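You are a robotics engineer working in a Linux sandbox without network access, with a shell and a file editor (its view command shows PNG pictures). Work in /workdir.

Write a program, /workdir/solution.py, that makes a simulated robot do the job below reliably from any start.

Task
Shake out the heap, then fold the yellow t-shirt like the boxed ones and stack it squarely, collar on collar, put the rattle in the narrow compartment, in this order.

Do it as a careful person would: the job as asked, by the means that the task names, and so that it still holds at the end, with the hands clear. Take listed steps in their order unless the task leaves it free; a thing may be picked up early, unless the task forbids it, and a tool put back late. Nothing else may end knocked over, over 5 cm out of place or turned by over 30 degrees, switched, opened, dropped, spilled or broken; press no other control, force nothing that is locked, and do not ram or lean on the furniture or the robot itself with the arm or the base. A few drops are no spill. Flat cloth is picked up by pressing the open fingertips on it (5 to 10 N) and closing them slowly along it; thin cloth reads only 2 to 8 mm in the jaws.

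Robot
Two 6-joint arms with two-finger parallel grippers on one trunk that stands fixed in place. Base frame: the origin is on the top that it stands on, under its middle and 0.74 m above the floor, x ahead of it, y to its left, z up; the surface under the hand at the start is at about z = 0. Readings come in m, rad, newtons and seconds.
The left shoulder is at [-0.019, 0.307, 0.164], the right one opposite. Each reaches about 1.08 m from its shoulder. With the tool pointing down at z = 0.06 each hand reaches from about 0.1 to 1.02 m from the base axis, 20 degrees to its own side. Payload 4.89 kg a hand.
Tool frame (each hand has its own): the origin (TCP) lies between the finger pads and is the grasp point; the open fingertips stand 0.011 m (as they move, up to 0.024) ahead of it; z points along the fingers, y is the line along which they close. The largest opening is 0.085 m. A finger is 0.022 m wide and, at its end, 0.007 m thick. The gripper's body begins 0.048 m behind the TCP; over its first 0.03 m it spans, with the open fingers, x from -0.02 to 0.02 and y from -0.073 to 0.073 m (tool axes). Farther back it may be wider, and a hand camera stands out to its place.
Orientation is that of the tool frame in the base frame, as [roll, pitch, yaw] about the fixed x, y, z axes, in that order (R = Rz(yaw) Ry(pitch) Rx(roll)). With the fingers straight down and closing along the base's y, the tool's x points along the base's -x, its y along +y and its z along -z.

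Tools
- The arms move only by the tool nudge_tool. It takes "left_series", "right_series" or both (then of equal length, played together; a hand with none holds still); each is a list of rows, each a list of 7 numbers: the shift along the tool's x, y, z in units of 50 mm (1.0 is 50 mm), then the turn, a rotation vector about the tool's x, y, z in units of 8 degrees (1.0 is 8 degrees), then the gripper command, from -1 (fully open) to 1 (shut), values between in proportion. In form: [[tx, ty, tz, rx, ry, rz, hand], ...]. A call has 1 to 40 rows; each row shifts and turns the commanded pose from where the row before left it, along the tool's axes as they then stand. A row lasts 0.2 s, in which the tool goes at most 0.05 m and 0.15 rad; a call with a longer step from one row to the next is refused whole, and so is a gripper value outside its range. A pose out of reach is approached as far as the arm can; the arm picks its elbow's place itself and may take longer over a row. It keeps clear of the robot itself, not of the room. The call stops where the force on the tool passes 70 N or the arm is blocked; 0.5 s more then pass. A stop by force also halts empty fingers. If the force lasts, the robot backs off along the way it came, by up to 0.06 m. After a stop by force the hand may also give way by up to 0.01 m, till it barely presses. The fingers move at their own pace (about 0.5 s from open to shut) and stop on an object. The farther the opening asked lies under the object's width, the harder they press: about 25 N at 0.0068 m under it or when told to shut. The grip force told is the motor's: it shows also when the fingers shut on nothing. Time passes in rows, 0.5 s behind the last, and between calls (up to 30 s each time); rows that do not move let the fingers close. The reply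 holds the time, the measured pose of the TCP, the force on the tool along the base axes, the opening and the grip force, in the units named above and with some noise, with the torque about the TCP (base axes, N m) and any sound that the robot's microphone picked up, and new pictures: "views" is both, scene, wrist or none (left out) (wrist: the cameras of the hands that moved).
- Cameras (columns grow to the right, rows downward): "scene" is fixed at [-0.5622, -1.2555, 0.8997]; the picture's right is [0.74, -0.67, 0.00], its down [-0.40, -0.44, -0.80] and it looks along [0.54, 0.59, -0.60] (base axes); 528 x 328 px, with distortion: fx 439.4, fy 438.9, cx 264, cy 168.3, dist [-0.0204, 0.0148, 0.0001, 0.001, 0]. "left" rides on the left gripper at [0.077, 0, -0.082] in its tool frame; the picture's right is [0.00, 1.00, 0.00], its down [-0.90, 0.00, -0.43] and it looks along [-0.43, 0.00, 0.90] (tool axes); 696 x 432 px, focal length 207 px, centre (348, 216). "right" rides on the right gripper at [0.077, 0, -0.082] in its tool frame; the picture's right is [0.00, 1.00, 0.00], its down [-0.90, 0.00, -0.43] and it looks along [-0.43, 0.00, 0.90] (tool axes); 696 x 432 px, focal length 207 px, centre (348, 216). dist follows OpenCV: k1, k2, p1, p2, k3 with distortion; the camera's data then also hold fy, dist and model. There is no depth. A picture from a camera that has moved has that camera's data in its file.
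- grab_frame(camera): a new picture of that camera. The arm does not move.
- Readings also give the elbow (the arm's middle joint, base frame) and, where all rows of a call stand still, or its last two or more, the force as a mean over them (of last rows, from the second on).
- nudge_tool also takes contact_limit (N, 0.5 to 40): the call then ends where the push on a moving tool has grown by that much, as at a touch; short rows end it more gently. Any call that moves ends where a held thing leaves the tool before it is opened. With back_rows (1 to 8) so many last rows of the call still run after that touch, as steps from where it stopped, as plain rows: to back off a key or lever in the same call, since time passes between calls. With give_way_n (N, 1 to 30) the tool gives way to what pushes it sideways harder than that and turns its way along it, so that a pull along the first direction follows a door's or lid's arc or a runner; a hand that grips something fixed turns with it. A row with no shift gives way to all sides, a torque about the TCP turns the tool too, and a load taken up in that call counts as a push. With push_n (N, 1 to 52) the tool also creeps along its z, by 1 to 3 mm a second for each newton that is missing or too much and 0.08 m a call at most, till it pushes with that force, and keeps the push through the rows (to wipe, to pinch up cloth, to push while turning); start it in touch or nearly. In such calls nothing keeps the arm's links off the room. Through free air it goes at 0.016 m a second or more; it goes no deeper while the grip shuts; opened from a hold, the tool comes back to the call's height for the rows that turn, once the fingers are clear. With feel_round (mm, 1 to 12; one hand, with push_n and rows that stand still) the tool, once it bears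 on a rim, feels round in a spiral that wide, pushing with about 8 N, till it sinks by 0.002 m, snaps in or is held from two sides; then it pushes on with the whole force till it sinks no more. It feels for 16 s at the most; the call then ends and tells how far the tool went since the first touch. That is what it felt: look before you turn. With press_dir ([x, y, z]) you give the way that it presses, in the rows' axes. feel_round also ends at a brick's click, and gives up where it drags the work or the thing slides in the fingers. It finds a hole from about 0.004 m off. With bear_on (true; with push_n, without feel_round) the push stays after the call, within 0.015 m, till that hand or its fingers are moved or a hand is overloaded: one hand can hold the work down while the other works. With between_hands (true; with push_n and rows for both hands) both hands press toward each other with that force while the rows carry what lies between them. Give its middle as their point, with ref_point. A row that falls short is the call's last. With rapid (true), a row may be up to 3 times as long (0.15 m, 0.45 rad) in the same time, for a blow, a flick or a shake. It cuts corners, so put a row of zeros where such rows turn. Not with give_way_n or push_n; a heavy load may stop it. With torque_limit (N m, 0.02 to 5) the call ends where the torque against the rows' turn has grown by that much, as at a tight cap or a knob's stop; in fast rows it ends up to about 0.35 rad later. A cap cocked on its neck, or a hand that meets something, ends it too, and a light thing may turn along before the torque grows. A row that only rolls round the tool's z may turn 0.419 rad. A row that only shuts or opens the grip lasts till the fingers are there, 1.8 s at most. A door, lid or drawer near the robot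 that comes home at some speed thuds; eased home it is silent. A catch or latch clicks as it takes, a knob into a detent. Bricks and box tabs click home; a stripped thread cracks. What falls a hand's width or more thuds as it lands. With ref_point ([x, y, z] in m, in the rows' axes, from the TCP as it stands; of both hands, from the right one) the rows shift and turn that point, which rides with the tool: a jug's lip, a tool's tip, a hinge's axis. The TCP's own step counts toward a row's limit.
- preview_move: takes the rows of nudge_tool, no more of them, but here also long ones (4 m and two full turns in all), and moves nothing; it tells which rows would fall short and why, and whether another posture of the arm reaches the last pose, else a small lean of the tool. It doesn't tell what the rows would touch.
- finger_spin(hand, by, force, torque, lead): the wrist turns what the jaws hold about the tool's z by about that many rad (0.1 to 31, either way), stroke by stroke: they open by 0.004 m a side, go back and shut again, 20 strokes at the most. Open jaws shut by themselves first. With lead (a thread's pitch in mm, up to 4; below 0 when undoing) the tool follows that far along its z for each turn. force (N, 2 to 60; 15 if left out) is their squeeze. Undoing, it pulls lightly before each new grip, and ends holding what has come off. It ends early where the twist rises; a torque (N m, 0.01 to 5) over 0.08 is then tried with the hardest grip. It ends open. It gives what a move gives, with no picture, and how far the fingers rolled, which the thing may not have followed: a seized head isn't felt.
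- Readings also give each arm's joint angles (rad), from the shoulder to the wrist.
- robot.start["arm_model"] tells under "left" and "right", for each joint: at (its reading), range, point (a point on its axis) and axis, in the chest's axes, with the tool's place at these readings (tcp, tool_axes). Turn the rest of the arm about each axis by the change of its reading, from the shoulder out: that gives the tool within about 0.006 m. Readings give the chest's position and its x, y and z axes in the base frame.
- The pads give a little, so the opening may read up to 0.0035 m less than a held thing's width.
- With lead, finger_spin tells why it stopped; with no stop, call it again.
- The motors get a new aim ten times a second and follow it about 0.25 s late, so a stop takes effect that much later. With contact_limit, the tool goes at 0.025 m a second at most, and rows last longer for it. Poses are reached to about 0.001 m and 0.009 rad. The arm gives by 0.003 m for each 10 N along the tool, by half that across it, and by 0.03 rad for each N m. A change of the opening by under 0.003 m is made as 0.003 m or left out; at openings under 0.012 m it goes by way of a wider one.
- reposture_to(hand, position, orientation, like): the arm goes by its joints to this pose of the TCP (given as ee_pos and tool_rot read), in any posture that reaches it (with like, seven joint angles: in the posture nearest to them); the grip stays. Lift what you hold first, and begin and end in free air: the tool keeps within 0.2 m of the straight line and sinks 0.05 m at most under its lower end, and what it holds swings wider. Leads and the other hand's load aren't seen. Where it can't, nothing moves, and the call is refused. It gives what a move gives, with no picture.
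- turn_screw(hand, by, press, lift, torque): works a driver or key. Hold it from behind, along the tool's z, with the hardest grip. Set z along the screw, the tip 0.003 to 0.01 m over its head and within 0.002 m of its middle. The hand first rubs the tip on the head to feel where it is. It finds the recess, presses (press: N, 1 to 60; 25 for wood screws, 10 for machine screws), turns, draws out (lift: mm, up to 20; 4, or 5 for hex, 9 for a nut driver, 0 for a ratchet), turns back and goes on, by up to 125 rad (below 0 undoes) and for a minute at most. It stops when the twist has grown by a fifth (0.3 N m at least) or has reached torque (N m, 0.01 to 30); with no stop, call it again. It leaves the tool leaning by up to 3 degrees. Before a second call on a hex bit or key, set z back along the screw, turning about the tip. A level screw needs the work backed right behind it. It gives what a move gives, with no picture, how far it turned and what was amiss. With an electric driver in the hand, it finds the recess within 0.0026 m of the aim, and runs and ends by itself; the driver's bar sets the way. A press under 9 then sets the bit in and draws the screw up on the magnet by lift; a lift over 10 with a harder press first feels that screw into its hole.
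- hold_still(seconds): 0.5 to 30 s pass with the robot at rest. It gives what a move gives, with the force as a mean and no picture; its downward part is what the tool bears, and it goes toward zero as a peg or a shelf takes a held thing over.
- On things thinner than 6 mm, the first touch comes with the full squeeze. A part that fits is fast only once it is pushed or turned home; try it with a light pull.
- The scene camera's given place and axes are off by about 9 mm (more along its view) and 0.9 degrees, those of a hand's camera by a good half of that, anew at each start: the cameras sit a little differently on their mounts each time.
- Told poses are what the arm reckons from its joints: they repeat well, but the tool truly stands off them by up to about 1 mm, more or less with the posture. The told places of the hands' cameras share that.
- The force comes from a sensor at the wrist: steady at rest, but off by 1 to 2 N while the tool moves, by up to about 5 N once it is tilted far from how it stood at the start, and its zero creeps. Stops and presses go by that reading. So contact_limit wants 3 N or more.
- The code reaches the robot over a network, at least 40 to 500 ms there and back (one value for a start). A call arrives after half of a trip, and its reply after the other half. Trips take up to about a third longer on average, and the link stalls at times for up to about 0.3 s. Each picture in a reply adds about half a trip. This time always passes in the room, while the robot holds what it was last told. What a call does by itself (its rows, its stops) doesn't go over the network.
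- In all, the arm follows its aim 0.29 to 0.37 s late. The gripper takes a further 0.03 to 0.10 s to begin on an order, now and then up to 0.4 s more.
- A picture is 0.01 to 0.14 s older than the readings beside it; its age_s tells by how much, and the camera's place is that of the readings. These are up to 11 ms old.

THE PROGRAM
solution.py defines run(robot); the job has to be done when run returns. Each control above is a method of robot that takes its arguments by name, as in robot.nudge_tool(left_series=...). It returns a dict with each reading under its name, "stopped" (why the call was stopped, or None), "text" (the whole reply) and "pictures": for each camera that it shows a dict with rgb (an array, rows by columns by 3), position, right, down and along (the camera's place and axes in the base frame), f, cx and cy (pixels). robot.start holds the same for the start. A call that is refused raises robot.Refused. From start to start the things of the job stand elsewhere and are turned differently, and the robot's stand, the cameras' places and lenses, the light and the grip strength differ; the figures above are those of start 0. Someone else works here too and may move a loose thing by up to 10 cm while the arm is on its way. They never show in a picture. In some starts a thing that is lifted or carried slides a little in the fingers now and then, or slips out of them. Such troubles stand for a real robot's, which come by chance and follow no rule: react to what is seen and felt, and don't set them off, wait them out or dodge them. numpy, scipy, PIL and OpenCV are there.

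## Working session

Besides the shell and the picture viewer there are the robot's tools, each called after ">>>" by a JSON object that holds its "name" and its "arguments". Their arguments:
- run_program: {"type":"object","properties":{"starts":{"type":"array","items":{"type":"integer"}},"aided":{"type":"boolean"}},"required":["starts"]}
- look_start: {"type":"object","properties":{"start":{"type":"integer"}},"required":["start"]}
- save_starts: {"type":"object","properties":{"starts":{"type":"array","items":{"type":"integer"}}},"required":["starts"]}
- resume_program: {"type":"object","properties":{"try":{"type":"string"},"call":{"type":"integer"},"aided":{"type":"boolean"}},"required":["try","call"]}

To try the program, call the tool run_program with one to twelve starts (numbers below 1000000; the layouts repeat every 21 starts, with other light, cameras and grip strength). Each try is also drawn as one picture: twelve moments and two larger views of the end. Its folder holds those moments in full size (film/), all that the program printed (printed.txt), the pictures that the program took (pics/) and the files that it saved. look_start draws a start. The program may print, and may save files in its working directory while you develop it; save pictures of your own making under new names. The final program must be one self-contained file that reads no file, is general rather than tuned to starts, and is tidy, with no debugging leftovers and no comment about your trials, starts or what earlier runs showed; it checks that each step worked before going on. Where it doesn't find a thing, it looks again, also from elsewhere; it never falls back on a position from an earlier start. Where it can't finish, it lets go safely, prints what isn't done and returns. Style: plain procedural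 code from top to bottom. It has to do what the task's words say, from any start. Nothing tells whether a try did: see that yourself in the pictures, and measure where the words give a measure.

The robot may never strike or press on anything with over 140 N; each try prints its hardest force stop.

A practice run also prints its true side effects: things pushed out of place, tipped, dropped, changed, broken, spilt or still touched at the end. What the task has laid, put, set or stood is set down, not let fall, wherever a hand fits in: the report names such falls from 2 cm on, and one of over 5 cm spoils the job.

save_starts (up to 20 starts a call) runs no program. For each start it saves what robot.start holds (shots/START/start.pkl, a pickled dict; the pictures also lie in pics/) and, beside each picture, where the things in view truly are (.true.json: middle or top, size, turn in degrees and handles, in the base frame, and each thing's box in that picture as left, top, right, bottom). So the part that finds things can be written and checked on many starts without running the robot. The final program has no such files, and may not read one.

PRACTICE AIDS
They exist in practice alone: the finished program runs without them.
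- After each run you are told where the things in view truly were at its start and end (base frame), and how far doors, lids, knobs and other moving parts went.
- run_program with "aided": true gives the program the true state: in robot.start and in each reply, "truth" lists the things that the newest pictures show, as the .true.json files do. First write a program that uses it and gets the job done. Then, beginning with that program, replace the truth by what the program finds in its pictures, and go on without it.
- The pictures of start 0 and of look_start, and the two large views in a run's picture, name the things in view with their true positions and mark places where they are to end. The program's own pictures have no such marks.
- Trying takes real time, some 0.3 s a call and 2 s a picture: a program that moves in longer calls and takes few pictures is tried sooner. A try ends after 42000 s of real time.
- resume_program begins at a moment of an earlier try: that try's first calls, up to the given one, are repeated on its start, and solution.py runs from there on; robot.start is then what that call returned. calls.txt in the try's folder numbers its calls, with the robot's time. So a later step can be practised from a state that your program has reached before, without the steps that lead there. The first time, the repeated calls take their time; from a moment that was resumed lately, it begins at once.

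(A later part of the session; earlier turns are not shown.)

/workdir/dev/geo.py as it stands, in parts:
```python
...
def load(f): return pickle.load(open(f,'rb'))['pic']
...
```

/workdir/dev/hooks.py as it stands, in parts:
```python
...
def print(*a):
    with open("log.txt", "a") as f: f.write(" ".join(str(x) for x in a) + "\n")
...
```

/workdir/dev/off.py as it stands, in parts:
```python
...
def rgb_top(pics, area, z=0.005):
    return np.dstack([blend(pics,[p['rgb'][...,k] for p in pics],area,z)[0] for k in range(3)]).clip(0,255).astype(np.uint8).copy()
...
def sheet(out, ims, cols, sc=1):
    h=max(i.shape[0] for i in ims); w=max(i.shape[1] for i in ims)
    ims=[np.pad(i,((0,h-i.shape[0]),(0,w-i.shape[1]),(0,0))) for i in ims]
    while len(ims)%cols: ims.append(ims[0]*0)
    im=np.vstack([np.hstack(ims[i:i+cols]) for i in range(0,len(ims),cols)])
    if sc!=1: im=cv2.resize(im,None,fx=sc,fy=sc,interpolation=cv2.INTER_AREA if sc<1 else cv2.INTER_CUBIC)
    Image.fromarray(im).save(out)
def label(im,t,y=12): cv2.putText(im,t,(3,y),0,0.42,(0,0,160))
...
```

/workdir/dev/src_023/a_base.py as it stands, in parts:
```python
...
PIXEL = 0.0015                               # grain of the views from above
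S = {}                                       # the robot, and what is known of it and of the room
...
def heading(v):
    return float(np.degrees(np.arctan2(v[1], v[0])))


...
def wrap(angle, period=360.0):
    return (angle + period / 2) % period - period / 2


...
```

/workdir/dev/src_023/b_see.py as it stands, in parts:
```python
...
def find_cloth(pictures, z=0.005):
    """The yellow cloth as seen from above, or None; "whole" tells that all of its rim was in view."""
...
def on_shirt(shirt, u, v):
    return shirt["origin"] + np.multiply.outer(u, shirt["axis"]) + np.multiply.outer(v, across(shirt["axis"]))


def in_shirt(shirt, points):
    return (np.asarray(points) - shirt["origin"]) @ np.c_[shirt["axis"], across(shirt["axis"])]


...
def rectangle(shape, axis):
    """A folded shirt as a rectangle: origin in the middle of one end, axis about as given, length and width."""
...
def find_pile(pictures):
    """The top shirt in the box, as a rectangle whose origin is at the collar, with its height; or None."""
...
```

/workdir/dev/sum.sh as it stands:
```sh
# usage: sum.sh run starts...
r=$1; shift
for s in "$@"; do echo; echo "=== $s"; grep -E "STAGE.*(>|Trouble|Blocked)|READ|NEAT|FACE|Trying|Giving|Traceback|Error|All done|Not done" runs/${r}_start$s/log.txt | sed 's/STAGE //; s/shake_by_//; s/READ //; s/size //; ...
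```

```bash
cd /workdir && sh dev/sum.sh 023 329 330 331 332 333 334 | cut -c1-175
```

```text
=== 329
t=10 shake_out p003 0.030 0.46 b col .8/.9 sho .2/.5 sle .1/.0 cuf .0/.0 sid .0/.0 hem .0/.0  
t=10 one_end p004 0.065 0.77 F col .5/.9 sho .9/.8 sle 1.0/.1 cuf .2/.0 sid .0/.1 hem .0/.0  
t=34 far_ends p005 0.089 1.21 b col 1.0/1.0 sho 1.0/.5 sle 1.0/.0 cuf 1.0/.2 sid .8/.0 hem .0/.0  
t=56 shoulders p006 0.129 1.11 b col .2/.0 sho 1.0/.3 sle 1.0/.5 cuf .9/.0 sid 1.0/.9 hem .4/.0  HEM
t=75 hem p007 0.130 1.38 b col .8/.8 sho 1.0/1.0 sle .4/.3 cuf .3/.2 sid 1.0/1.0 hem .4/.9 FLAT HEM
t=97 shoulders p008 0.136 1.75 b col 1.0/1.0 sho 1.0/1.0 sle .5/.8 cuf .6/.6 sid 1.0/.9 hem .8/.9 FLAT HEM
t=118 fold_side t=135 fold_side t=150 fold_hem NEAT p010 True [ 0.636 -0.041] [-0.999  0.045] length=0.43 width=0.17 want 0.418 0.180 out 0.006 0.002
t=165 turn_over NEAT p011 True [ 0.631 -0.04 ] [-1.     0.023] length=0.215 width=0.176 want 0.218 0.186 out 0.006 0.002
NEAT p012 True [ 0.252 -0.009] [ 0.991 -0.135] length=0.226 width=0.183 want 0.226 0.186 out 0.014 0.002
FACE True 0.0023 [ 0.134 -0.008]
NEAT p014 True [ 0.252 -0.01 ] [ 0.991 -0.135] length=0.225 width=0.182 want 0.225 0.185 out 0.013 0.002
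t=193 tow t=219 see_stack t=223 shake_out p015 0.039 0.54 F col 1.0/1.0 sho .4/.5 sle .0/.0 cuf .0/.0 sid .0/.0 hem .0/.0  
t=223 one_end p016 0.041 0.52 b col .0/.3 sho .0/1.0 sle .0/.7 cuf .0/.7 sid .0/.0 hem .0/.0  
t=248 one_end p017 0.057 0.62 b col .8/.7 sho 1.0/.0 sle .9/.1 cuf .2/.0 sid .0/.0 hem .0/.0  
t=272 far_ends p018 0.088 1.24 b col .6/.9 sho 1.0/1.0 sle 1.0/.7 cuf .1/.9 sid .0/.5 hem .0/.0  
t=294 shoulders p019 0.133 1.62 b col .9/1.0 sho 1.0/1.0 sle .9/1.0 cuf .5/1.0 sid .3/.8 hem .0/.6 FLAT HEM
t=313 fold_side t=331 fold_side t=348 fold_hem NEAT p021 False [ 0.645 -0.039] [-0.997 -0.081] length=0.429 width=0.176 want 0.418 0.179 out 0.006 0.011
t=348 < fold_hem Trouble the sides are not folded neatly
t=348 set_down t=351 shake_out p022 0.069 0.58 b col 1.0/1.0 sho .4/.6 sle .0/.0 cuf .0/.0 sid .0/.0 hem .0/.3  
t=351 one_end p023 0.058 0.72 b col .8/.4 sho 1.0/.8 sle .1/.7 cuf .4/.0 sid .0/.0 hem .0/.0  
t=376 far_ends p024 0.091 1.36 F col .9/1.0 sho 1.0/1.0 sle .5/.9 cuf .0/.9 sid .0/.9 hem .0/.1  
t=398 shoulders p025 0.133 1.32 b col .6/.7 sho 1.0/.8 sle .4/.6 cuf .3/.0 sid .9/.7 hem 1.0/.8 FLAT HEM
t=422 fold_side t=441 fold_side t=458 fold_hem NEAT p027 True [0.244 0.017] [ 0.986 -0.164] length=0.431 width=0.169 want 0.418 0.179 out 0.003 0.007
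t=476 turn_over NEAT p028 True [0.245 0.014] [ 0.989 -0.145] length=0.228 width=0.174 want 0.217 0.185 out 0.007 0.002
NEAT p029 True [ 0.645 -0.031] [-0.998  0.068] length=0.241 width=0.176 want 0.225 0.185 out 0.004 0.002
FACE True 0.0023 [ 0.126 -0.003]
NEAT p031 True [ 0.645 -0.03 ] [-0.998  0.067] length=0.241 width=0.176 want 0.225 0.186 out 0.003 0.002
t=505 tow t=531 see_stack NEAT p032 False [ 0.343 -0.715] [-0.996  0.084] length=0.245 width=0.18 want 0.225 0.186 out 0.002 0.003
Giving up: the shirt would not come out neat
t=535 set_down Not done: shaking out, folding and stacking the yellow t-shirt; putting the rattle in the narrow compartment

=== 330
t=10 shake_out p003 0.030 0.48 b col .8/1.0 sho .3/.4 sle .1/.0 cuf .0/.0 sid .0/.0 hem .0/.0  
t=10 one_end p004 0.048 0.63 b col .4/.9 sho .7/.8 sle .5/.0 cuf .3/.0 sid .0/.0 hem .0/.0  
t=36 far_ends p005 0.052 0.63 b col .0/.1 sho .7/.8 sle .7/.8 cuf .2/.3 sid .0/.0 hem .0/.0  
t=56 one_end p006 0.039 0.51 b col .7/.5 sho .0/.4 sle .0/.3 cuf .0/.9 sid .0/.0 hem .0/.0  
t=79 far_ends p007 0.051 0.58 b col .5/.8 sho .0/.7 sle .0/.8 cuf .0/.3 sid .0/.3 hem .0/.0  
t=100 one_end p008 0.032 0.55 b col .5/.9 sho .9/.5 sle .1/.0 cuf .0/.0 sid .0/.0 hem .0/.0  
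t=123 one_end p009 0.047 0.56 b col .6/.9 sho .0/.7 sle .0/.6 cuf .2/.0 sid .0/.0 hem .0/.0  
t=146 far_ends p010 0.104 1.53 F col 1.0/.9 sho 1.0/1.0 sle 1.0/.8 cuf .9/.6 sid .9/.0 hem .1/.0  
t=167 shoulders p011 0.129 0.92 b col .0/.0 sho .7/.0 sle .7/.1 cuf .7/.4 sid .5/.8 hem .8/1.0  HEM
t=190 hem p012 0.133 1.45 b col 1.0/.8 sho .9/1.0 sle .3/.5 cuf .0/.3 sid 1.0/1.0 hem .9/.9 FLAT HEM
t=210 fold_side t=227 fold_side t=242 fold_hem NEAT p014 True [ 0.21  -0.057] [0.999 0.036] length=0.44 width=0.174 want 0.418 0.182 out 0.007 0.004
t=257 turn_over NEAT p015 True [ 0.213 -0.06 ] [0.999 0.038] length=0.225 width=0.186 want 0.219 0.188 out 0.003 0.002
NEAT p016 True [ 0.65  -0.036] [-0.996 -0.084] length=0.242 width=0.19 want 0.227 0.188 out 0.012 0.003
FACE True 0.0019 [ 0.138 -0.005]
NEAT p018 True [ 0.65  -0.036] [-0.996 -0.085] length=0.242 width=0.191 want 0.227 0.188 out 0.011 0.003
t=285 tow t=309 see_stack NEAT p019 False [ 0.384 -0.667] [-0.997  0.073] length=0.249 width=0.186 want 0.227 0.188 out 0.014 0.003
t=313 shake_out p019 0.043 0.56 F col .8/.0 sho .9/.0 sle .8/.0 cuf .4/.0 sid .0/.0 hem .0/.0  
t=313 one_end p020 0.048 0.61 F col .8/.6 sho .6/.9 sle .4/.0 cuf .0/.0 sid .0/.0 hem .0/.0  
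t=336 one_end p021 0.048 0.49 b col 1.0/.7 sho .1/.6 sle .0/.0 cuf .0/.0 sid .3/.0 hem .0/.0  
t=360 far_ends p022 0.077 0.72 F col .0/.0 sho .0/.6 sle .0/.9 cuf .0/.9 sid .0/.5 hem .5/.8  
t=378 one_end p023 0.064 0.68 F col .0/.4 sho .5/1.0 sle .2/1.0 cuf .3/.2 sid .0/.0 hem .0/.0  
t=402 < shake_out Trouble the shirt would not lie flat
t=402 set_down Giving up: the shirt would not come out neat
t=405 set_down Not done: shaking out, folding and stacking the yellow t-shirt; putting the rattle in the narrow compartment

=== 331
t=16 shake_out p004 0.030 0.47 b col .8/.9 sho .3/.5 sle .1/.0 cuf .0/.0 sid .0/.0 hem .0/.0  
t=16 one_end p005 0.046 0.70 b col .6/.6 sho 1.0/.5 sle .7/.0 cuf .5/.0 sid .0/.0 hem .0/.0  
t=43 far_ends p006 0.053 0.79 b col .2/.2 sho 1.0/1.0 sle 1.0/.6 cuf .2/.3 sid .0/.0 hem .0/.0  
t=67 one_end p007 0.039 0.54 b col .7/.8 sho .3/.1 sle .2/.0 cuf 1.0/.0 sid .0/.0 hem .0/.0  
t=92 far_ends p008 0.065 0.84 b col .4/.9 sho .0/.8 sle .0/1.0 cuf .0/.8 sid .0/.6 hem .0/.0  
t=118 one_end p009 0.059 0.67 b col 1.0/.6 sho 1.0/.2 sle .8/.0 cuf .3/.0 sid .1/.0 hem .0/.0  
t=144 far_ends p010 0.068 0.74 b col 1.0/.7 sho .7/1.0 sle .0/.5 cuf .0/.0 sid .0/.1 hem .0/.0  
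t=169 one_end p011 0.048 0.62 b col .8/.6 sho .6/.8 sle .2/.0 cuf .5/.0 sid .0/.0 hem .0/.0  
t=195 far_ends p012 0.046 0.52 F col .6/.2 sho .3/1.0 sle .1/.7 cuf .1/.0 sid .0/.0 hem .0/.0  
t=219 one_end p013 0.055 0.73 F col .9/1.0 sho .1/.9 sle .0/.0 cuf .0/.1 sid .0/1.0 hem .0/.0  
t=245 far_ends p014 0.077 0.54 F col .2/.0 sho 1.0/.0 sle .9/.0 cuf .6/.0 sid .4/.0 hem .1/.0  HEM
t=270 hem p015 0.097 0.66 F col .9/.4 sho 1.0/.0 sle .5/.0 cuf .0/.0 sid .9/.0 hem .0/.0  
t=294 one_end p016 0.048 0.66 F col .5/.7 sho .2/.8 sle .3/.5 cuf .4/.0 sid .0/.0 hem .0/.0  
t=320 far_ends p017 0.083 0.80 b col .0/.0 sho .4/.0 sle .9/.0 cuf .9/.0 sid .9/.0 hem .9/.9  HEM
t=344 hem p018 0.119 1.07 b col 1.0/1.0 sho 1.0/1.0 sle .4/.3 cuf .1/.2 sid .0/.8 hem .1/.0  HEM
t=371 shoulders p019 0.126 0.86 b col .0/.0 sho .2/.0 sle .6/.2 cuf .4/.2 sid 1.0/.9 hem 1.0/1.0  HEM
t=393 hem p020 0.134 1.54 b col 1.0/1.0 sho .9/1.0 sle .5/.4 cuf .3/.2 sid 1.0/1.0 hem 1.0/1.0 FLAT HEM
t=415 fold_side t=434 fold_side t=451 fold_hem NEAT p022 True [ 0.219 -0.045] [1.    0.015] length=0.435 width=0.166 want 0.418 0.180 out 0.003 0.007
t=468 turn_over NEAT p023 True [ 0.22  -0.045] [ 1.    -0.007] length=0.226 width=0.173 want 0.218 0.186 out 0.006 0.003
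NEAT p024 False [ 0.665 -0.057] [-0.999  0.046] length=0.246 width=0.2 want 0.226 0.186 out 0.013 0.002
t=488 set_down Giving up: the shirt would not come out neat
t=493 set_down Not done: shaking out, folding and stacking the yellow t-shirt; putting the rattle in the narrow compartment

=== 332
t=10 shake_out p003 0.029 0.49 b col .8/1.0 sho .3/.4 sle .1/.0 cuf .0/.0 sid .0/.0 hem .0/.0  
t=10 one_end p004 0.048 0.78 b col .6/.7 sho 1.0/.7 sle .6/.0 cuf .6/.0 sid .0/.0 hem .0/.0  
t=33 far_ends p005 0.051 0.73 b col .3/.2 sho 1.0/1.0 sle .8/.5 cuf .1/.2 sid .0/.0 hem .0/.0  
t=56 one_end p006 0.045 0.61 b col .8/.5 sho .3/.9 sle .1/.9 cuf .0/.0 sid .0/.0 hem .0/.0  
t=79 far_ends p007 0.093 1.28 b col .9/.9 sho .8/1.0 sle .4/1.0 cuf .0/.9 sid .0/1.0 hem .0/.1  
t=102 shoulders p008 0.111 0.66 F col .0/.0 sho .0/.0 sle .0/.0 cuf .3/.6 sid .8/.6 hem 1.0/.9  HEM
t=123 hem p009 0.123 1.17 b col 1.0/.5 sho 1.0/1.0 sle .7/.6 cuf .1/.0 sid .7/.8 hem .0/.0 FLAT HEM
t=144 shoulders p010 0.122 0.83 F col .1/.8 sho .1/.7 sle .8/.0 cuf .6/.0 sid .8/.6 hem .0/.0  HEM
t=164 hem p011 0.128 1.47 b col .9/.7 sho 1.0/1.0 sle .7/.9 cuf .3/.8 sid .8/.9 hem .0/.0 FLAT HEM
t=186 fold_side t=205 fold_side t=222 fold_hem NEAT p013 True [ 0.63 -0.09] [-0.99   0.138] length=0.396 width=0.166 want 0.418 0.180 out 0.005 0.005
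t=239 turn_over NEAT p014 True [ 0.63 -0.09] [-0.99   0.144] length=0.219 width=0.175 want 0.218 0.186 out 0.006 0.003
NEAT p015 False [ 0.236 -0.031] [ 0.989 -0.15 ] length=0.247 width=0.188 want 0.226 0.186 out 0.013 0.003
t=256 set_down t=262 shake_out p016 0.038 0.58 F col 1.0/.7 sho .4/1.0 sle .0/.1 cuf .0/.0 sid .0/.0 hem .0/.0  
t=262 one_end p017 0.058 0.69 b col .6/.9 sho .3/.2 sle .6/.5 cuf .5/.0 sid .0/.0 hem .0/.0  
t=286 far_ends p018 0.081 0.86 b col .0/.0 sho .5/.0 sle 1.0/.0 cuf .9/.0 sid .9/.0 hem 1.0/1.0  HEM
t=309 hem p019 0.119 0.94 b col 1.0/.7 sho 1.0/.7 sle .3/.3 cuf .1/.0 sid .2/.8 hem .0/.0  HEM
t=328 shoulders p020 0.110 0.72 F col .0/.0 sho .0/.0 sle .1/.7 cuf .0/1.0 sid .1/1.0 hem .5/1.0  HEM
t=350 hem p021 0.119 1.07 b col 1.0/.5 sho 1.0/.9 sle .4/.4 cuf .0/.0 sid .8/.9 hem .0/.0  HEM
t=369 shoulders p022 0.111 0.78 F col .6/.6 sho 1.0/.0 sle 1.0/.0 cuf .5/.0 sid .2/.0 hem .8/.0  
t=386 one_end p023 0.059 0.56 F col .5/.8 sho .8/.1 sle .8/.0 cuf .0/.6 sid .0/.0 hem .0/.0  
t=413 < shake_out Trouble the shirt would not lie flat
t=413 set_down Giving up: the shirt would not come out neat
t=416 set_down Not done: shaking out, folding and stacking the yellow t-shirt; putting the rattle in the narrow compartment

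=== 333
t=13 shake_out p004 0.030 0.47 b col .8/.9 sho .3/.4 sle .1/.0 cuf .0/.0 sid .0/.0 hem .0/.0  
t=13 one_end p005 0.051 0.70 b col .5/.8 sho 1.0/.0 sle .9/.0 cuf .6/.0 sid .0/.0 hem .0/.0  
t=37 far_ends t=47 < far_ends Trouble a hand lost the cloth
Trying again: a hand lost the cloth
t=47 set_down p006 0.066 0.57 F col .8/.5 sho .0/.9 sle .0/.5 cuf .0/.7 sid .0/.0 hem .0/.0  
t=63 far_ends p007 0.084 1.21 b col 1.0/.4 sho 1.0/.7 sle 1.0/.6 cuf .9/.0 sid .8/.0 hem .0/.0  HEM
t=83 hem p008 0.111 0.65 b col .5/.6 sho .0/1.0 sle .0/.7 cuf .0/.7 sid .0/.1 hem .0/.0  HEM
t=102 shoulders t=102 < shoulders Blocked the edge is not in the open
t=102 hem p009 0.124 1.15 b col .9/1.0 sho 1.0/1.0 sle .4/.2 cuf .0/.0 sid 1.0/.8 hem .3/.0  HEM
t=123 shoulders p010 0.132 1.38 b col .9/1.0 sho 1.0/1.0 sle .4/.3 cuf .1/.1 sid .9/.8 hem .9/.9 FLAT HEM
t=142 fold_side t=157 fold_side t=171 fold_hem NEAT p012 True [ 0.645 -0.026] [-0.999 -0.046] length=0.433 width=0.178 want 0.418 0.180 out 0.002 0.002
t=187 turn_over NEAT p013 True [ 0.642 -0.025] [-0.998 -0.067] length=0.216 width=0.178 want 0.217 0.186 out 0.006 0.002
NEAT p014 True [ 0.243 -0.049] [0.997 0.071] length=0.228 width=0.182 want 0.225 0.186 out 0.004 0.002
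FACE True 0.0022 [0.141 0.005]
NEAT p016 True [ 0.242 -0.049] [0.997 0.072] length=0.228 width=0.181 want 0.227 0.186 out 0.005 0.002
t=215 tow t=239 see_stack NEAT p017 True [ 0.377 -0.791] [-0.991  0.132] length=0.235 width=0.183 want 0.227 0.186 out 0.007 0.003
FACE True 0.0023 [0.151 0.001]
t=243 put_rattle_away t=303 set_down All done.

=== 334
t=14 shake_out p003 0.029 0.46 b col .8/.9 sho .3/.4 sle .1/.0 cuf .0/.0 sid .0/.0 hem .0/.0  
t=14 one_end p004 0.050 0.70 b col .5/.8 sho .9/.0 sle 1.0/.0 cuf .6/.0 sid .0/.0 hem .0/.0  
t=40 far_ends p005 0.087 1.21 b col 1.0/1.0 sho 1.0/.8 sle 1.0/.0 cuf 1.0/.0 sid .8/.0 hem .0/.0  
t=65 shoulders p006 0.113 0.64 F col .0/.0 sho .5/.0 sle .0/.6 cuf .0/.6 sid .7/.9 hem .0/.3  HEM
t=89 hem p007 0.128 1.40 b col 1.0/.8 sho 1.0/1.0 sle .7/.6 cuf .6/.2 sid .9/.8 hem .0/.0 FLAT HEM
t=114 shoulders p008 0.119 0.73 F col .0/.0 sho .1/.0 sle .5/.4 cuf .0/.4 sid .9/1.0 hem .1/.9  HEM
t=137 hem p009 0.124 1.21 b col 1.0/.9 sho 1.0/.6 sle .5/.0 cuf .7/.0 sid .9/.9 hem .0/.0 FLAT HEM
t=161 shoulders p010 0.116 0.76 F col .0/.0 sho .0/.0 sle .0/.5 cuf .0/.6 sid .9/1.0 hem .8/1.0  HEM
t=183 hem p011 0.123 1.11 b col 1.0/.6 sho 1.0/.7 sle .4/.0 cuf .6/.0 sid .9/.9 hem .0/.0 FLAT HEM
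t=208 fold_side t=225 fold_side t=247 fold_hem NEAT p013 False [ 0.648 -0.059] [-0.998  0.064] length=0.413 width=0.19 want 0.418 0.182 out 0.005 0.007
t=247 < fold_hem Trouble the sides are not folded neatly
t=247 set_down t=251 shake_out p014 0.074 0.49 b col .4/.8 sho .7/.0 sle .3/.2 cuf .5/.0 sid .0/.0 hem .0/.0  
t=251 one_end p015 0.041 0.65 b col .5/.7 sho .8/.5 sle .5/.0 cuf .6/.0 sid .0/.0 hem .0/.0  
t=277 far_ends p016 0.072 0.55 F col .0/.0 sho .0/.7 sle .0/.9 cuf .0/.7 sid .0/.4 hem .2/.2  
t=302 one_end p017 0.059 0.66 F col .4/.9 sho .9/.9 sle .1/.5 cuf .2/.0 sid .0/.0 hem .0/.0  
t=328 far_ends p018 0.101 0.70 F col .0/.0 sho .0/.0 sle .0/.1 cuf .3/.4 sid 1.0/.9 hem 1.0/1.0  HEM
t=354 hem p019 0.126 1.23 b col .9/.9 sho 1.0/.6 sle .9/.0 cuf .8/.0 sid .8/.8 hem .0/.0 FLAT HEM
t=378 fold_side t=401 fold_side t=421 fold_hem NEAT p021 True [ 0.637 -0.045] [-1.     0.006] length=0.408 width=0.179 want 0.418 0.182 out 0.002 0.008
t=438 turn_over NEAT p022 True [ 0.63  -0.052] [-0.999  0.055] length=0.219 width=0.187 want 0.221 0.188 out 0.003 0.001
NEAT p023 True [ 0.242 -0.046] [1.    0.013] length=0.236 width=0.188 want 0.229 0.188 out 0.010 0.001
FACE True 0.0020 [ 0.142 -0.001]
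NEAT p025 True [ 0.243 -0.047] [1.    0.015] length=0.235 width=0.188 want 0.227 0.188 out 0.009 0.001
t=472 tow t=497 see_stack Giving up: the shirt would not come out neat
t=501 set_down Not done: shaking out, folding and stacking the yellow t-shirt; putting the rattle in the narrow compartment
```

```bash
cd /workdir && cat > /tmp/t24.py <<'EOF'
exec(open('/workdir/dev/off.py').read())
ims=[]
L=[('020_start212',22),('020_start230',17),('023_start315',18),('023_start321',21),('023_start333',17),('023_start327',25),('023_start326',15),('023_start327',13),('023_start329',15),('023_start329',32),('023_start330',19),('023_start334',26)]
for r,n in L:
    d=pickle.load(open(f'/workdir/runs/{r}/p{n:03d}_cloth.pkl','rb')); S['wall']=d['wall']
    pf=[f for f in sorted(glob.glob(f'/workdir/runs/{r}/p*_pile.pkl')) if int(f.split('/')[-1][1:4])<n][-1]
    pile=find_pile(pickle.load(open(pf,'rb'))['pictures'])
    c=find_cloth(d['pictures'],d['z']); pk=rectangle(c,pile['axis'])
    u,v=np.meshgrid((0.,1.),(-.5,.5)); a,b=[on_shirt(s,u*s['length'],v*s['width']) for s in (pk,pile)]
    e=(in_shirt(pile,a)-in_shirt(pile,b)).reshape(4,2)
    t=[t for t in d['truth'] if t['name'].startswith('yellow')][0]
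    red=[t for t in d['truth'] if 'red t' in t['name']]
    U=in_shirt(pile,c['outline'])
    print(r,n,'turn %.1f'%wrap(heading(pk['axis'])-heading(pile['axis'])),'L %.3f W %.3f'%(pk['length'],pk['width']),'mid',e.mean(0),'u %.3f..%.3f v %.3f..%.3f'%(U[:,0].min(),U[:,0].max()-pile['length'],U[:,1].min()+pile['width']/2,U[:,1].max()-pile['width']/2),'neck',in_shirt(pile,t['neck'][:2]),'top',t['top_z'],'pile err',(in_shirt(pile,red[0]['centre'][:2])-(pile['length']/2,0),round(wrap(heading(pile['axis'])-red[0]['yaw']+90,180),1)) if red else '')
    mid=on_shirt(pile,pile['length']/2,0.); area=(*(mid-0.17),*(mid+0.17)); sc=1.8
    im=cv2.resize(rgb_top(d['pictures'],area,d['z']),None,fx=sc,fy=sc,interpolation=cv2.INTER_CUBIC)
    px=lambda q:np.int32([((p[1]-area[1])/PIXEL*sc,(p[0]-area[0])/PIXEL*sc) for p in q])
    cv2.polylines(im,[px(b.reshape(4,2)[[0,1,3,2]])],True,(0,0,255),1); cv2.polylines(im,[px(a.reshape(4,2)[[0,1,3,2]])],True,(0,160,0),1)
    label(im,f'{r} {n}'); ims.append(im)
sheet('/workdir/v/a.png',ims,4)
EOF
python3 /tmp/t24.py
```

```text
020_start212 22 turn -2.3 L 0.234 W 0.188 mid [ 0.002 -0.002] u -0.002..0.010 v -0.006..0.010 neck [0.007 0.002] top 0.08 pile err (array([-0.001, -0.001]), 0.2)
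020_start230 17 turn -0.4 L 0.226 W 0.188 mid [ 0.001 -0.   ] u 0.002..0.003 v -0.009..0.007 neck [0.014 0.016] top 0.082 pile err (array([-0.   ,  0.001]), 1.2)
023_start315 18 turn -1.3 L 0.224 W 0.173 mid [0.002 0.005] u 0.003..0.004 v 0.007..0.005 neck [0.01  0.012] top 0.08 pile err (array([-0.001, -0.002]), 1.4)
023_start321 21 turn 0.1 L 0.233 W 0.187 mid [0.    0.006] u -0.004..0.007 v -0.005..0.009 neck [0.007 0.01 ] top 0.079 pile err (array([ 0.   , -0.002]), 0.7)
023_start333 17 turn -1.9 L 0.235 W 0.183 mid [0.008 0.009] u 0.003..0.016 v 0.003..0.012 neck [0.014 0.022] top 0.083 pile err (array([-0.003, -0.002]), 1.3)
023_start327 25 turn 1.8 L 0.243 W 0.182 mid [ 0.003 -0.005] u -0.004..0.013 v -0.014..-0.005 neck [0.006 0.004] top 0.082 pile err (array([ 0.001, -0.   ]), 1.3)
023_start326 15 turn 8.3 L 0.225 W 0.175 mid [ 0.008 -0.013] u 0.003..0.018 v -0.020..-0.013 neck [ 0.016 -0.031] top 0.079 pile err (array([-0.004,  0.001]), -1.0)
023_start327 13 turn -2.0 L 0.231 W 0.188 mid [-0.002  0.   ] u -0.004..0.004 v -0.003..0.011 neck [0.001 0.009] top 0.086 pile err (array([-0., -0.]), 1.1)
023_start329 15 turn 5.7 L 0.236 W 0.180 mid [ 0.   -0.01] u -0.009..0.014 v -0.020..-0.007 neck [ 0.008 -0.023] top 0.079 pile err (array([ 0.   , -0.001]), 0.3)
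023_start329 32 turn 4.0 L 0.245 W 0.180 mid [ 0.006 -0.   ] u -0.001..0.020 v -0.001..0.002 neck [ 0.01  -0.001] top 0.083 pile err (array([ 0.002, -0.001]), 0.2)
023_start330 19 turn 0.4 L 0.249 W 0.186 mid [ 0.011 -0.011] u 0.000..0.025 v -0.016..0.002 neck [ 0.013 -0.024] top 0.087 pile err (array([ 0.002, -0.   ]), -0.6)
023_start334 26 turn 4.8 L 0.243 W 0.188 mid [-0.001 -0.015] u -0.014..0.012 v -0.025..-0.004 neck [-0.005 -0.016] top 0.089 pile err (array([-0.001,  0.002]), 0.4)
```

View /workdir/v/a.png

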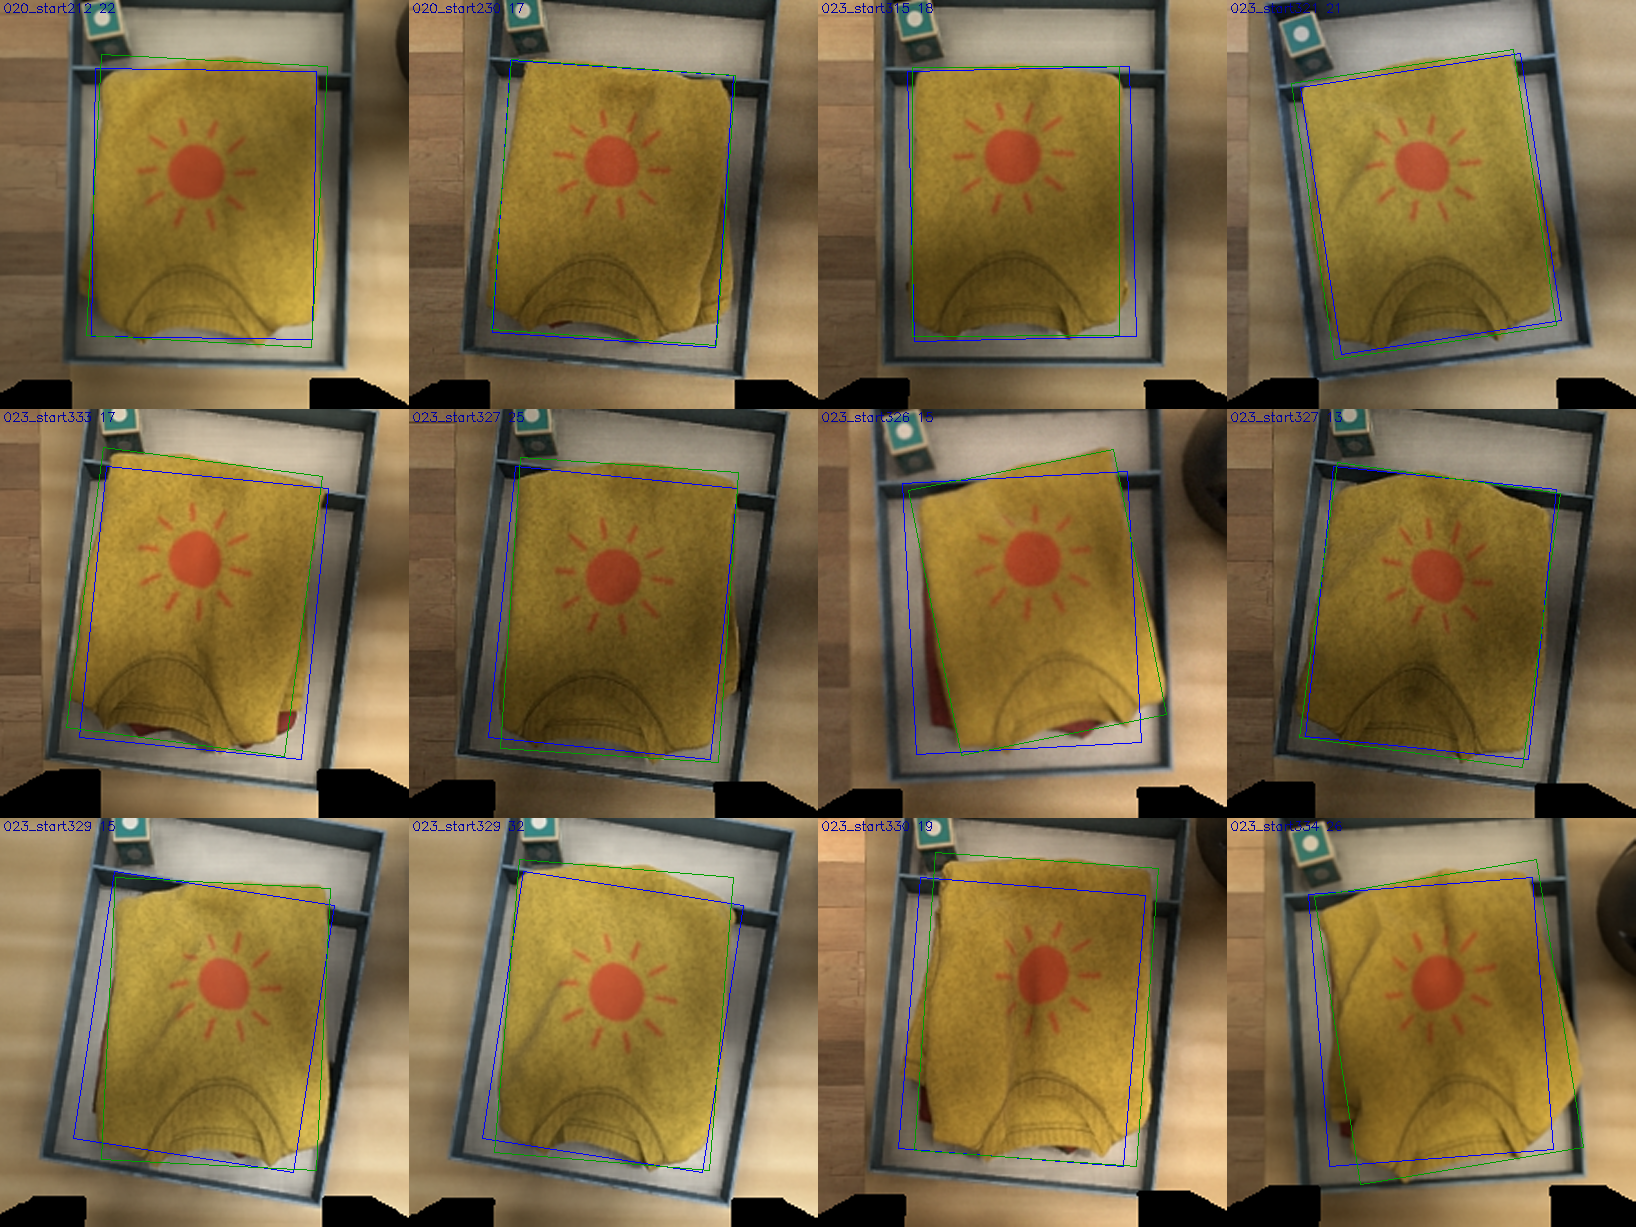

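```bash
cd /workdir && ls runs/023_start326/film; for s in 326 330 333 327 321 329 334; do echo $s $(ls runs/023_start$s/film | tr '\n' ' '); done; grep -A12 "STAGE t=195 > tow" runs/023_start326/log.txt | cut -c1-200; grep -A7 "STAGE t=285 > tow" runs/023_start330/log.txt | cut -c1-200; grep -A7 "STAGE t=215 > tow" runs/023_start333/log.txt | cut -c1-200;  grep -A24 "STAGE t=126 > shake_by_hem" runs/023_start315/log.txt | grep -v cloth | cut -c1-250
```

```text
00_0s.png
01_21s.png
02_54s.png
03_74s.png
04_95s.png
05_125s.png
06_151s.png
07_195s.png
08_235s.png
09_283s.png
10_357s.png
11_413s.png
326 00_0s.png 01_21s.png 02_54s.png 03_74s.png 04_95s.png 05_125s.png 06_151s.png 07_195s.png 08_235s.png 09_283s.png 10_357s.png 11_413s.png
330 00_0s.png 01_22s.png 02_54s.png 03_75s.png 04_98s.png 05_128s.png 06_154s.png 07_199s.png 08_234s.png 09_279s.png 10_356s.png 11_410s.png
333 00_0s.png 01_19s.png 02_41s.png 03_63s.png 04_83s.png 05_107s.png 06_132s.png 07_157s.png 08_192s.png 09_230s.png 10_272s.png 11_307s.png
327 00_0s.png 01_30s.png 02_54s.png 03_84s.png 04_106s.png 05_140s.png 06_172s.png 07_223s.png 08_268s.png 09_335s.png 10_396s.png 11_468s.png
321 00_0s.png 01_19s.png 02_52s.png 03_73s.png 04_96s.png 05_125s.png 06_154s.png 07_204s.png 08_247s.png 09_298s.png 10_376s.png 11_432s.png
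329 00_0s.png 01_30s.png 02_61s.png 03_80s.png 04_109s.png 05_142s.png 06_182s.png 07_237s.png 08_302s.png 09_357s.png 10_446s.png 11_539s.png
334 00_0s.png 01_26s.png 02_49s.png 03_80s.png 04_111s.png 05_137s.png 06_181s.png 07_217s.png 08_277s.png 09_351s.png 10_421s.png 11_507s.png
STAGE t=195 > tow
  plan room 0.019 cpu 0.4 {'right': array([  0.448,  -0.051,   0.014,  90.001, -35.   ,  -0.001,   0.055])} 
 78 move 18 rows t=199.7 dt=5.1 real 33 l [0.42  0.36  0.224] w=0.0851 F=[-0.1, 0.4, 0.3] r [ 0.462 -0.05   0.034] w=0.0554 F=[0.2, -2.1, 2.6] 
 79 move  6 rows t=201.8 dt=2.1 real 125 r [ 0.47  -0.05   0.034] w=0.0050 F=[-0.8, -1.0, -0.7] 
 80 move 40 rows t=210.5 dt=8.7 real 510 r [ 0.503 -0.773  0.031] w=0.0040 F=[2.3, -1.7, 0.7] 
 81 move 14 rows t=214.2 dt=3.7 real 251 r [ 0.407 -0.645  0.033] w=0.0036 F=[3.8, 0.4, 0.5] 
 82 move 18 rows t=219.4 dt=5.2 real 220 r [ 0.086 -0.671  0.169] w=0.0300 F=[2.9, -1.0, 0.2] 
STAGE t=219 < tow 
STAGE t=219 > see_stack
 83 move 16 rows t=223.3 dt=3.9 real 16 l [0.42  0.359 0.224] w=0.0851 F=[-0.1, 0.0, -0.2] r [ 0.325 -0.656  0.241] w=0.0851 F=[-1.0, -0.8, -0.1] 
  p015 cloth size 0.0372 whole True print 1054 {'centre': [0.206, -0.643, 0.059], 'corners': [[0.093, -0.587, 0.068], [0.134, -0.744, 0.053], [0.329, -0.705, 0.064], [0.289, -0.538, 0.061]], 'top_z': 
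STAGE t=223 < see_stack False
Starting over: the shirt does not lie neatly on the pile
STAGE t=285 > tow
  plan room 0.024 cpu 0.8 {'right': array([  0.427,  -0.055,   0.014, -85.134,  34.874,   2.969,   0.055])} 
109 move 18 rows t=290.5 dt=5.3 real 28 l [0.42  0.36  0.224] w=0.0853 F=[-0.2, -0.1, 0.5] r [ 0.413 -0.056  0.035] w=0.0552 F=[-2.1, -3.0, 5.7] 
110 move  6 rows t=292.5 dt=2.0 real 57 r [ 0.406 -0.057  0.033] w=0.0037 F=[0.2, -1.3, 0.6] 
111 move 40 rows t=301.2 dt=8.7 real 273 r [ 0.522 -0.817  0.033] w=0.0037 F=[0.4, -2.6, 0.7] 
112 move 14 rows t=304.8 dt=3.6 real 157 r [ 0.455 -0.683  0.033] w=0.0037 F=[1.1, -1.5, 2.3] 
113 move 18 rows t=309.1 dt=4.3 real 253 r [ 0.122 -0.662  0.169] w=0.0301 F=[0.1, -2.4, 0.5] 
STAGE t=309 < tow 
STAGE t=215 > tow
  plan room 0.035 cpu 0.0 {'right': array([  0.451,  -0.034,   0.014,  94.148, -34.908,  -2.532,   0.055])} 
 85 move 18 rows t=219.7 dt=4.6 real 32 l [0.42  0.36  0.225] w=0.0850 F=[-0.2, -0.2, 0.1] r [ 0.466 -0.032  0.035] w=0.0558 F=[-0.4, 0.2, 3.4] 
 86 move  6 rows t=221.6 dt=1.9 real 73 r [ 0.473 -0.032  0.034] w=0.0039 F=[-1.0, 0.7, -0.1] 
 87 move 40 rows t=230.4 dt=8.8 real 432 r [ 0.563 -0.943  0.036] w=0.0039 F=[0.3, 0.2, -1.3] 
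 88 move 18 rows t=234.7 dt=4.3 real 262 r [ 0.459 -0.785  0.033] w=0.0039 F=[0.2, -0.3, -1.2] 
 89 move 18 rows t=239.0 dt=4.3 real 215 r [ 0.13  -0.753  0.168] w=0.0296 F=[0.0, -0.6, -1.8] 
STAGE t=239 < tow 
STAGE t=126 > shake_by_hem
  plan room 0.014 cpu 0.7 {'left': array([  0.237,   0.071,  -0.003, -88.   ,  -0.   ,   0.   ,   0.035]), 'right': array([ 0.247, -0.206, -0.003, 92.   , -0.   ,  0.   ,  0.035])} (np.float64(-1.0), 65, 0.045)
 47 move 12 rows t=132.1 dt=5.7 real 72 l [0.238 0.071 0.025] w=0.0355 F=[1.0, -1.1, 6.7] r [ 0.248 -0.205  0.026] w=0.0348 F=[-0.4, 0.0, 3.3] 
 48 move 16 rows t=133.4 dt=1.3 real 65 l [0.238 0.07  0.026] w=0.0161 F=[-1.0, -0.1, 4.0] r [ 0.249 -0.205  0.027] w=0.0156 F=[1.1, 0.1, 1.6] stopped in row 2 (right hand): the force on the tool passed its limit at 85 N (the readings are from after 
STAGE t=133 < shake_by_hem Trouble a move ended early: stopped in row 2 (right hand): the force on the tool passed its limit at 85 N (the readings are from after the stop); the commanded pose is now the measured one
Trying again: a move ended early: stopped in row 2 (right hand): the force on the tool passed its limit at 85 N (the readings are from after the stop); the commanded pose is now the measured one
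STAGE t=133 > set_down
 49 move  4 rows t=136.1 dt=2.7 real 92 l [0.238 0.07  0.153] w=0.0401 F=[-0.1, -1.1, -1.1] r [ 0.248 -0.205  0.153] w=0.0403 F=[-0.8, 0.7, -0.5] 
STAGE t=136 < set_down 
 50 move  8 rows t=139.4 dt=3.3 real 12 l [0.43  0.1   0.314] w=0.0852 F=[-0.4, -1.4, -0.2] r [ 0.43  -0.18   0.314] w=0.0852 F=[0.1, 0.5, -0.1] 
READ p009 size 0.133 score 1.13 front False col 0.0/0.0 sho 0.7/0.0 sle 0.7/0.7 cuf 0.5/0.7 sid 0.9/0.8 hem 0.8/0.9 flat False hem True
STAGE t=139 > shake_by_hem
  plan room 0.014 cpu 0.7 {'left': array([  0.241,   0.073,  -0.003, -90.   ,  -0.   ,   0.   ,   0.035]), 'right': array([ 0.243, -0.21 , -0.003, 90.   , -0.   ,  0.   ,  0.035])} (np.float64(-1.0), 65, 0.045)
 53 move 12 rows t=144.4 dt=5.0 real 43 l [0.242 0.072 0.025] w=0.0348 F=[-2.7, 0.9, 9.9] r [ 0.244 -0.208  0.026] w=0.0343 F=[0.6, 0.3, 5.1] 
 54 move 16 rows t=145.6 dt=1.2 real 51 l [0.242 0.072 0.027] w=0.0060 F=[-0.5, -0.5, 2.5] r [ 0.244 -0.208  0.027] w=0.0060 F=[1.2, 1.1, 4.2] stopped in row 3 (right hand): the force on the tool passed its limit at 82 N (the readings are from after 
STAGE t=146 < shake_by_hem Trouble a move ended early: stopped in row 3 (right hand): the force on the tool passed its limit at 82 N (the readings are from after the stop); the commanded pose is now the measured one
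Trying again: a move ended early: stopped in row 3 (right hand): the force on the tool passed its limit at 82 N (the readings are from after the stop); the commanded pose is now the measured one
STAGE t=146 > set_down
 55 move  4 rows t=148.4 dt=2.8 real 114 l [0.243 0.072 0.153] w=0.0401 F=[-0.4, -0.4, -0.3] r [ 0.244 -0.207  0.153] w=0.0401 F=[0.9, -0.1, -0.6] 
STAGE t=148 < set_down 
 56 move  8 rows t=150.8 dt=2.4 real 12 l [0.431 0.1   0.314] w=0.0852 F=[-1.1, -0.4, -0.3] r [ 0.431 -0.18   0.313] w=0.0852 F=[0.3, -0.4, -1.0] 
READ p010 size 0.133 score 1.09 front False col 0.0/0.0 sho 0.8/0.0 sle 0.7/0.7 cuf 0.5/0.7 sid 0.7/0.8 hem 0.5/0.9 flat False hem True
STAGE t=151 > shake_by_hem
```

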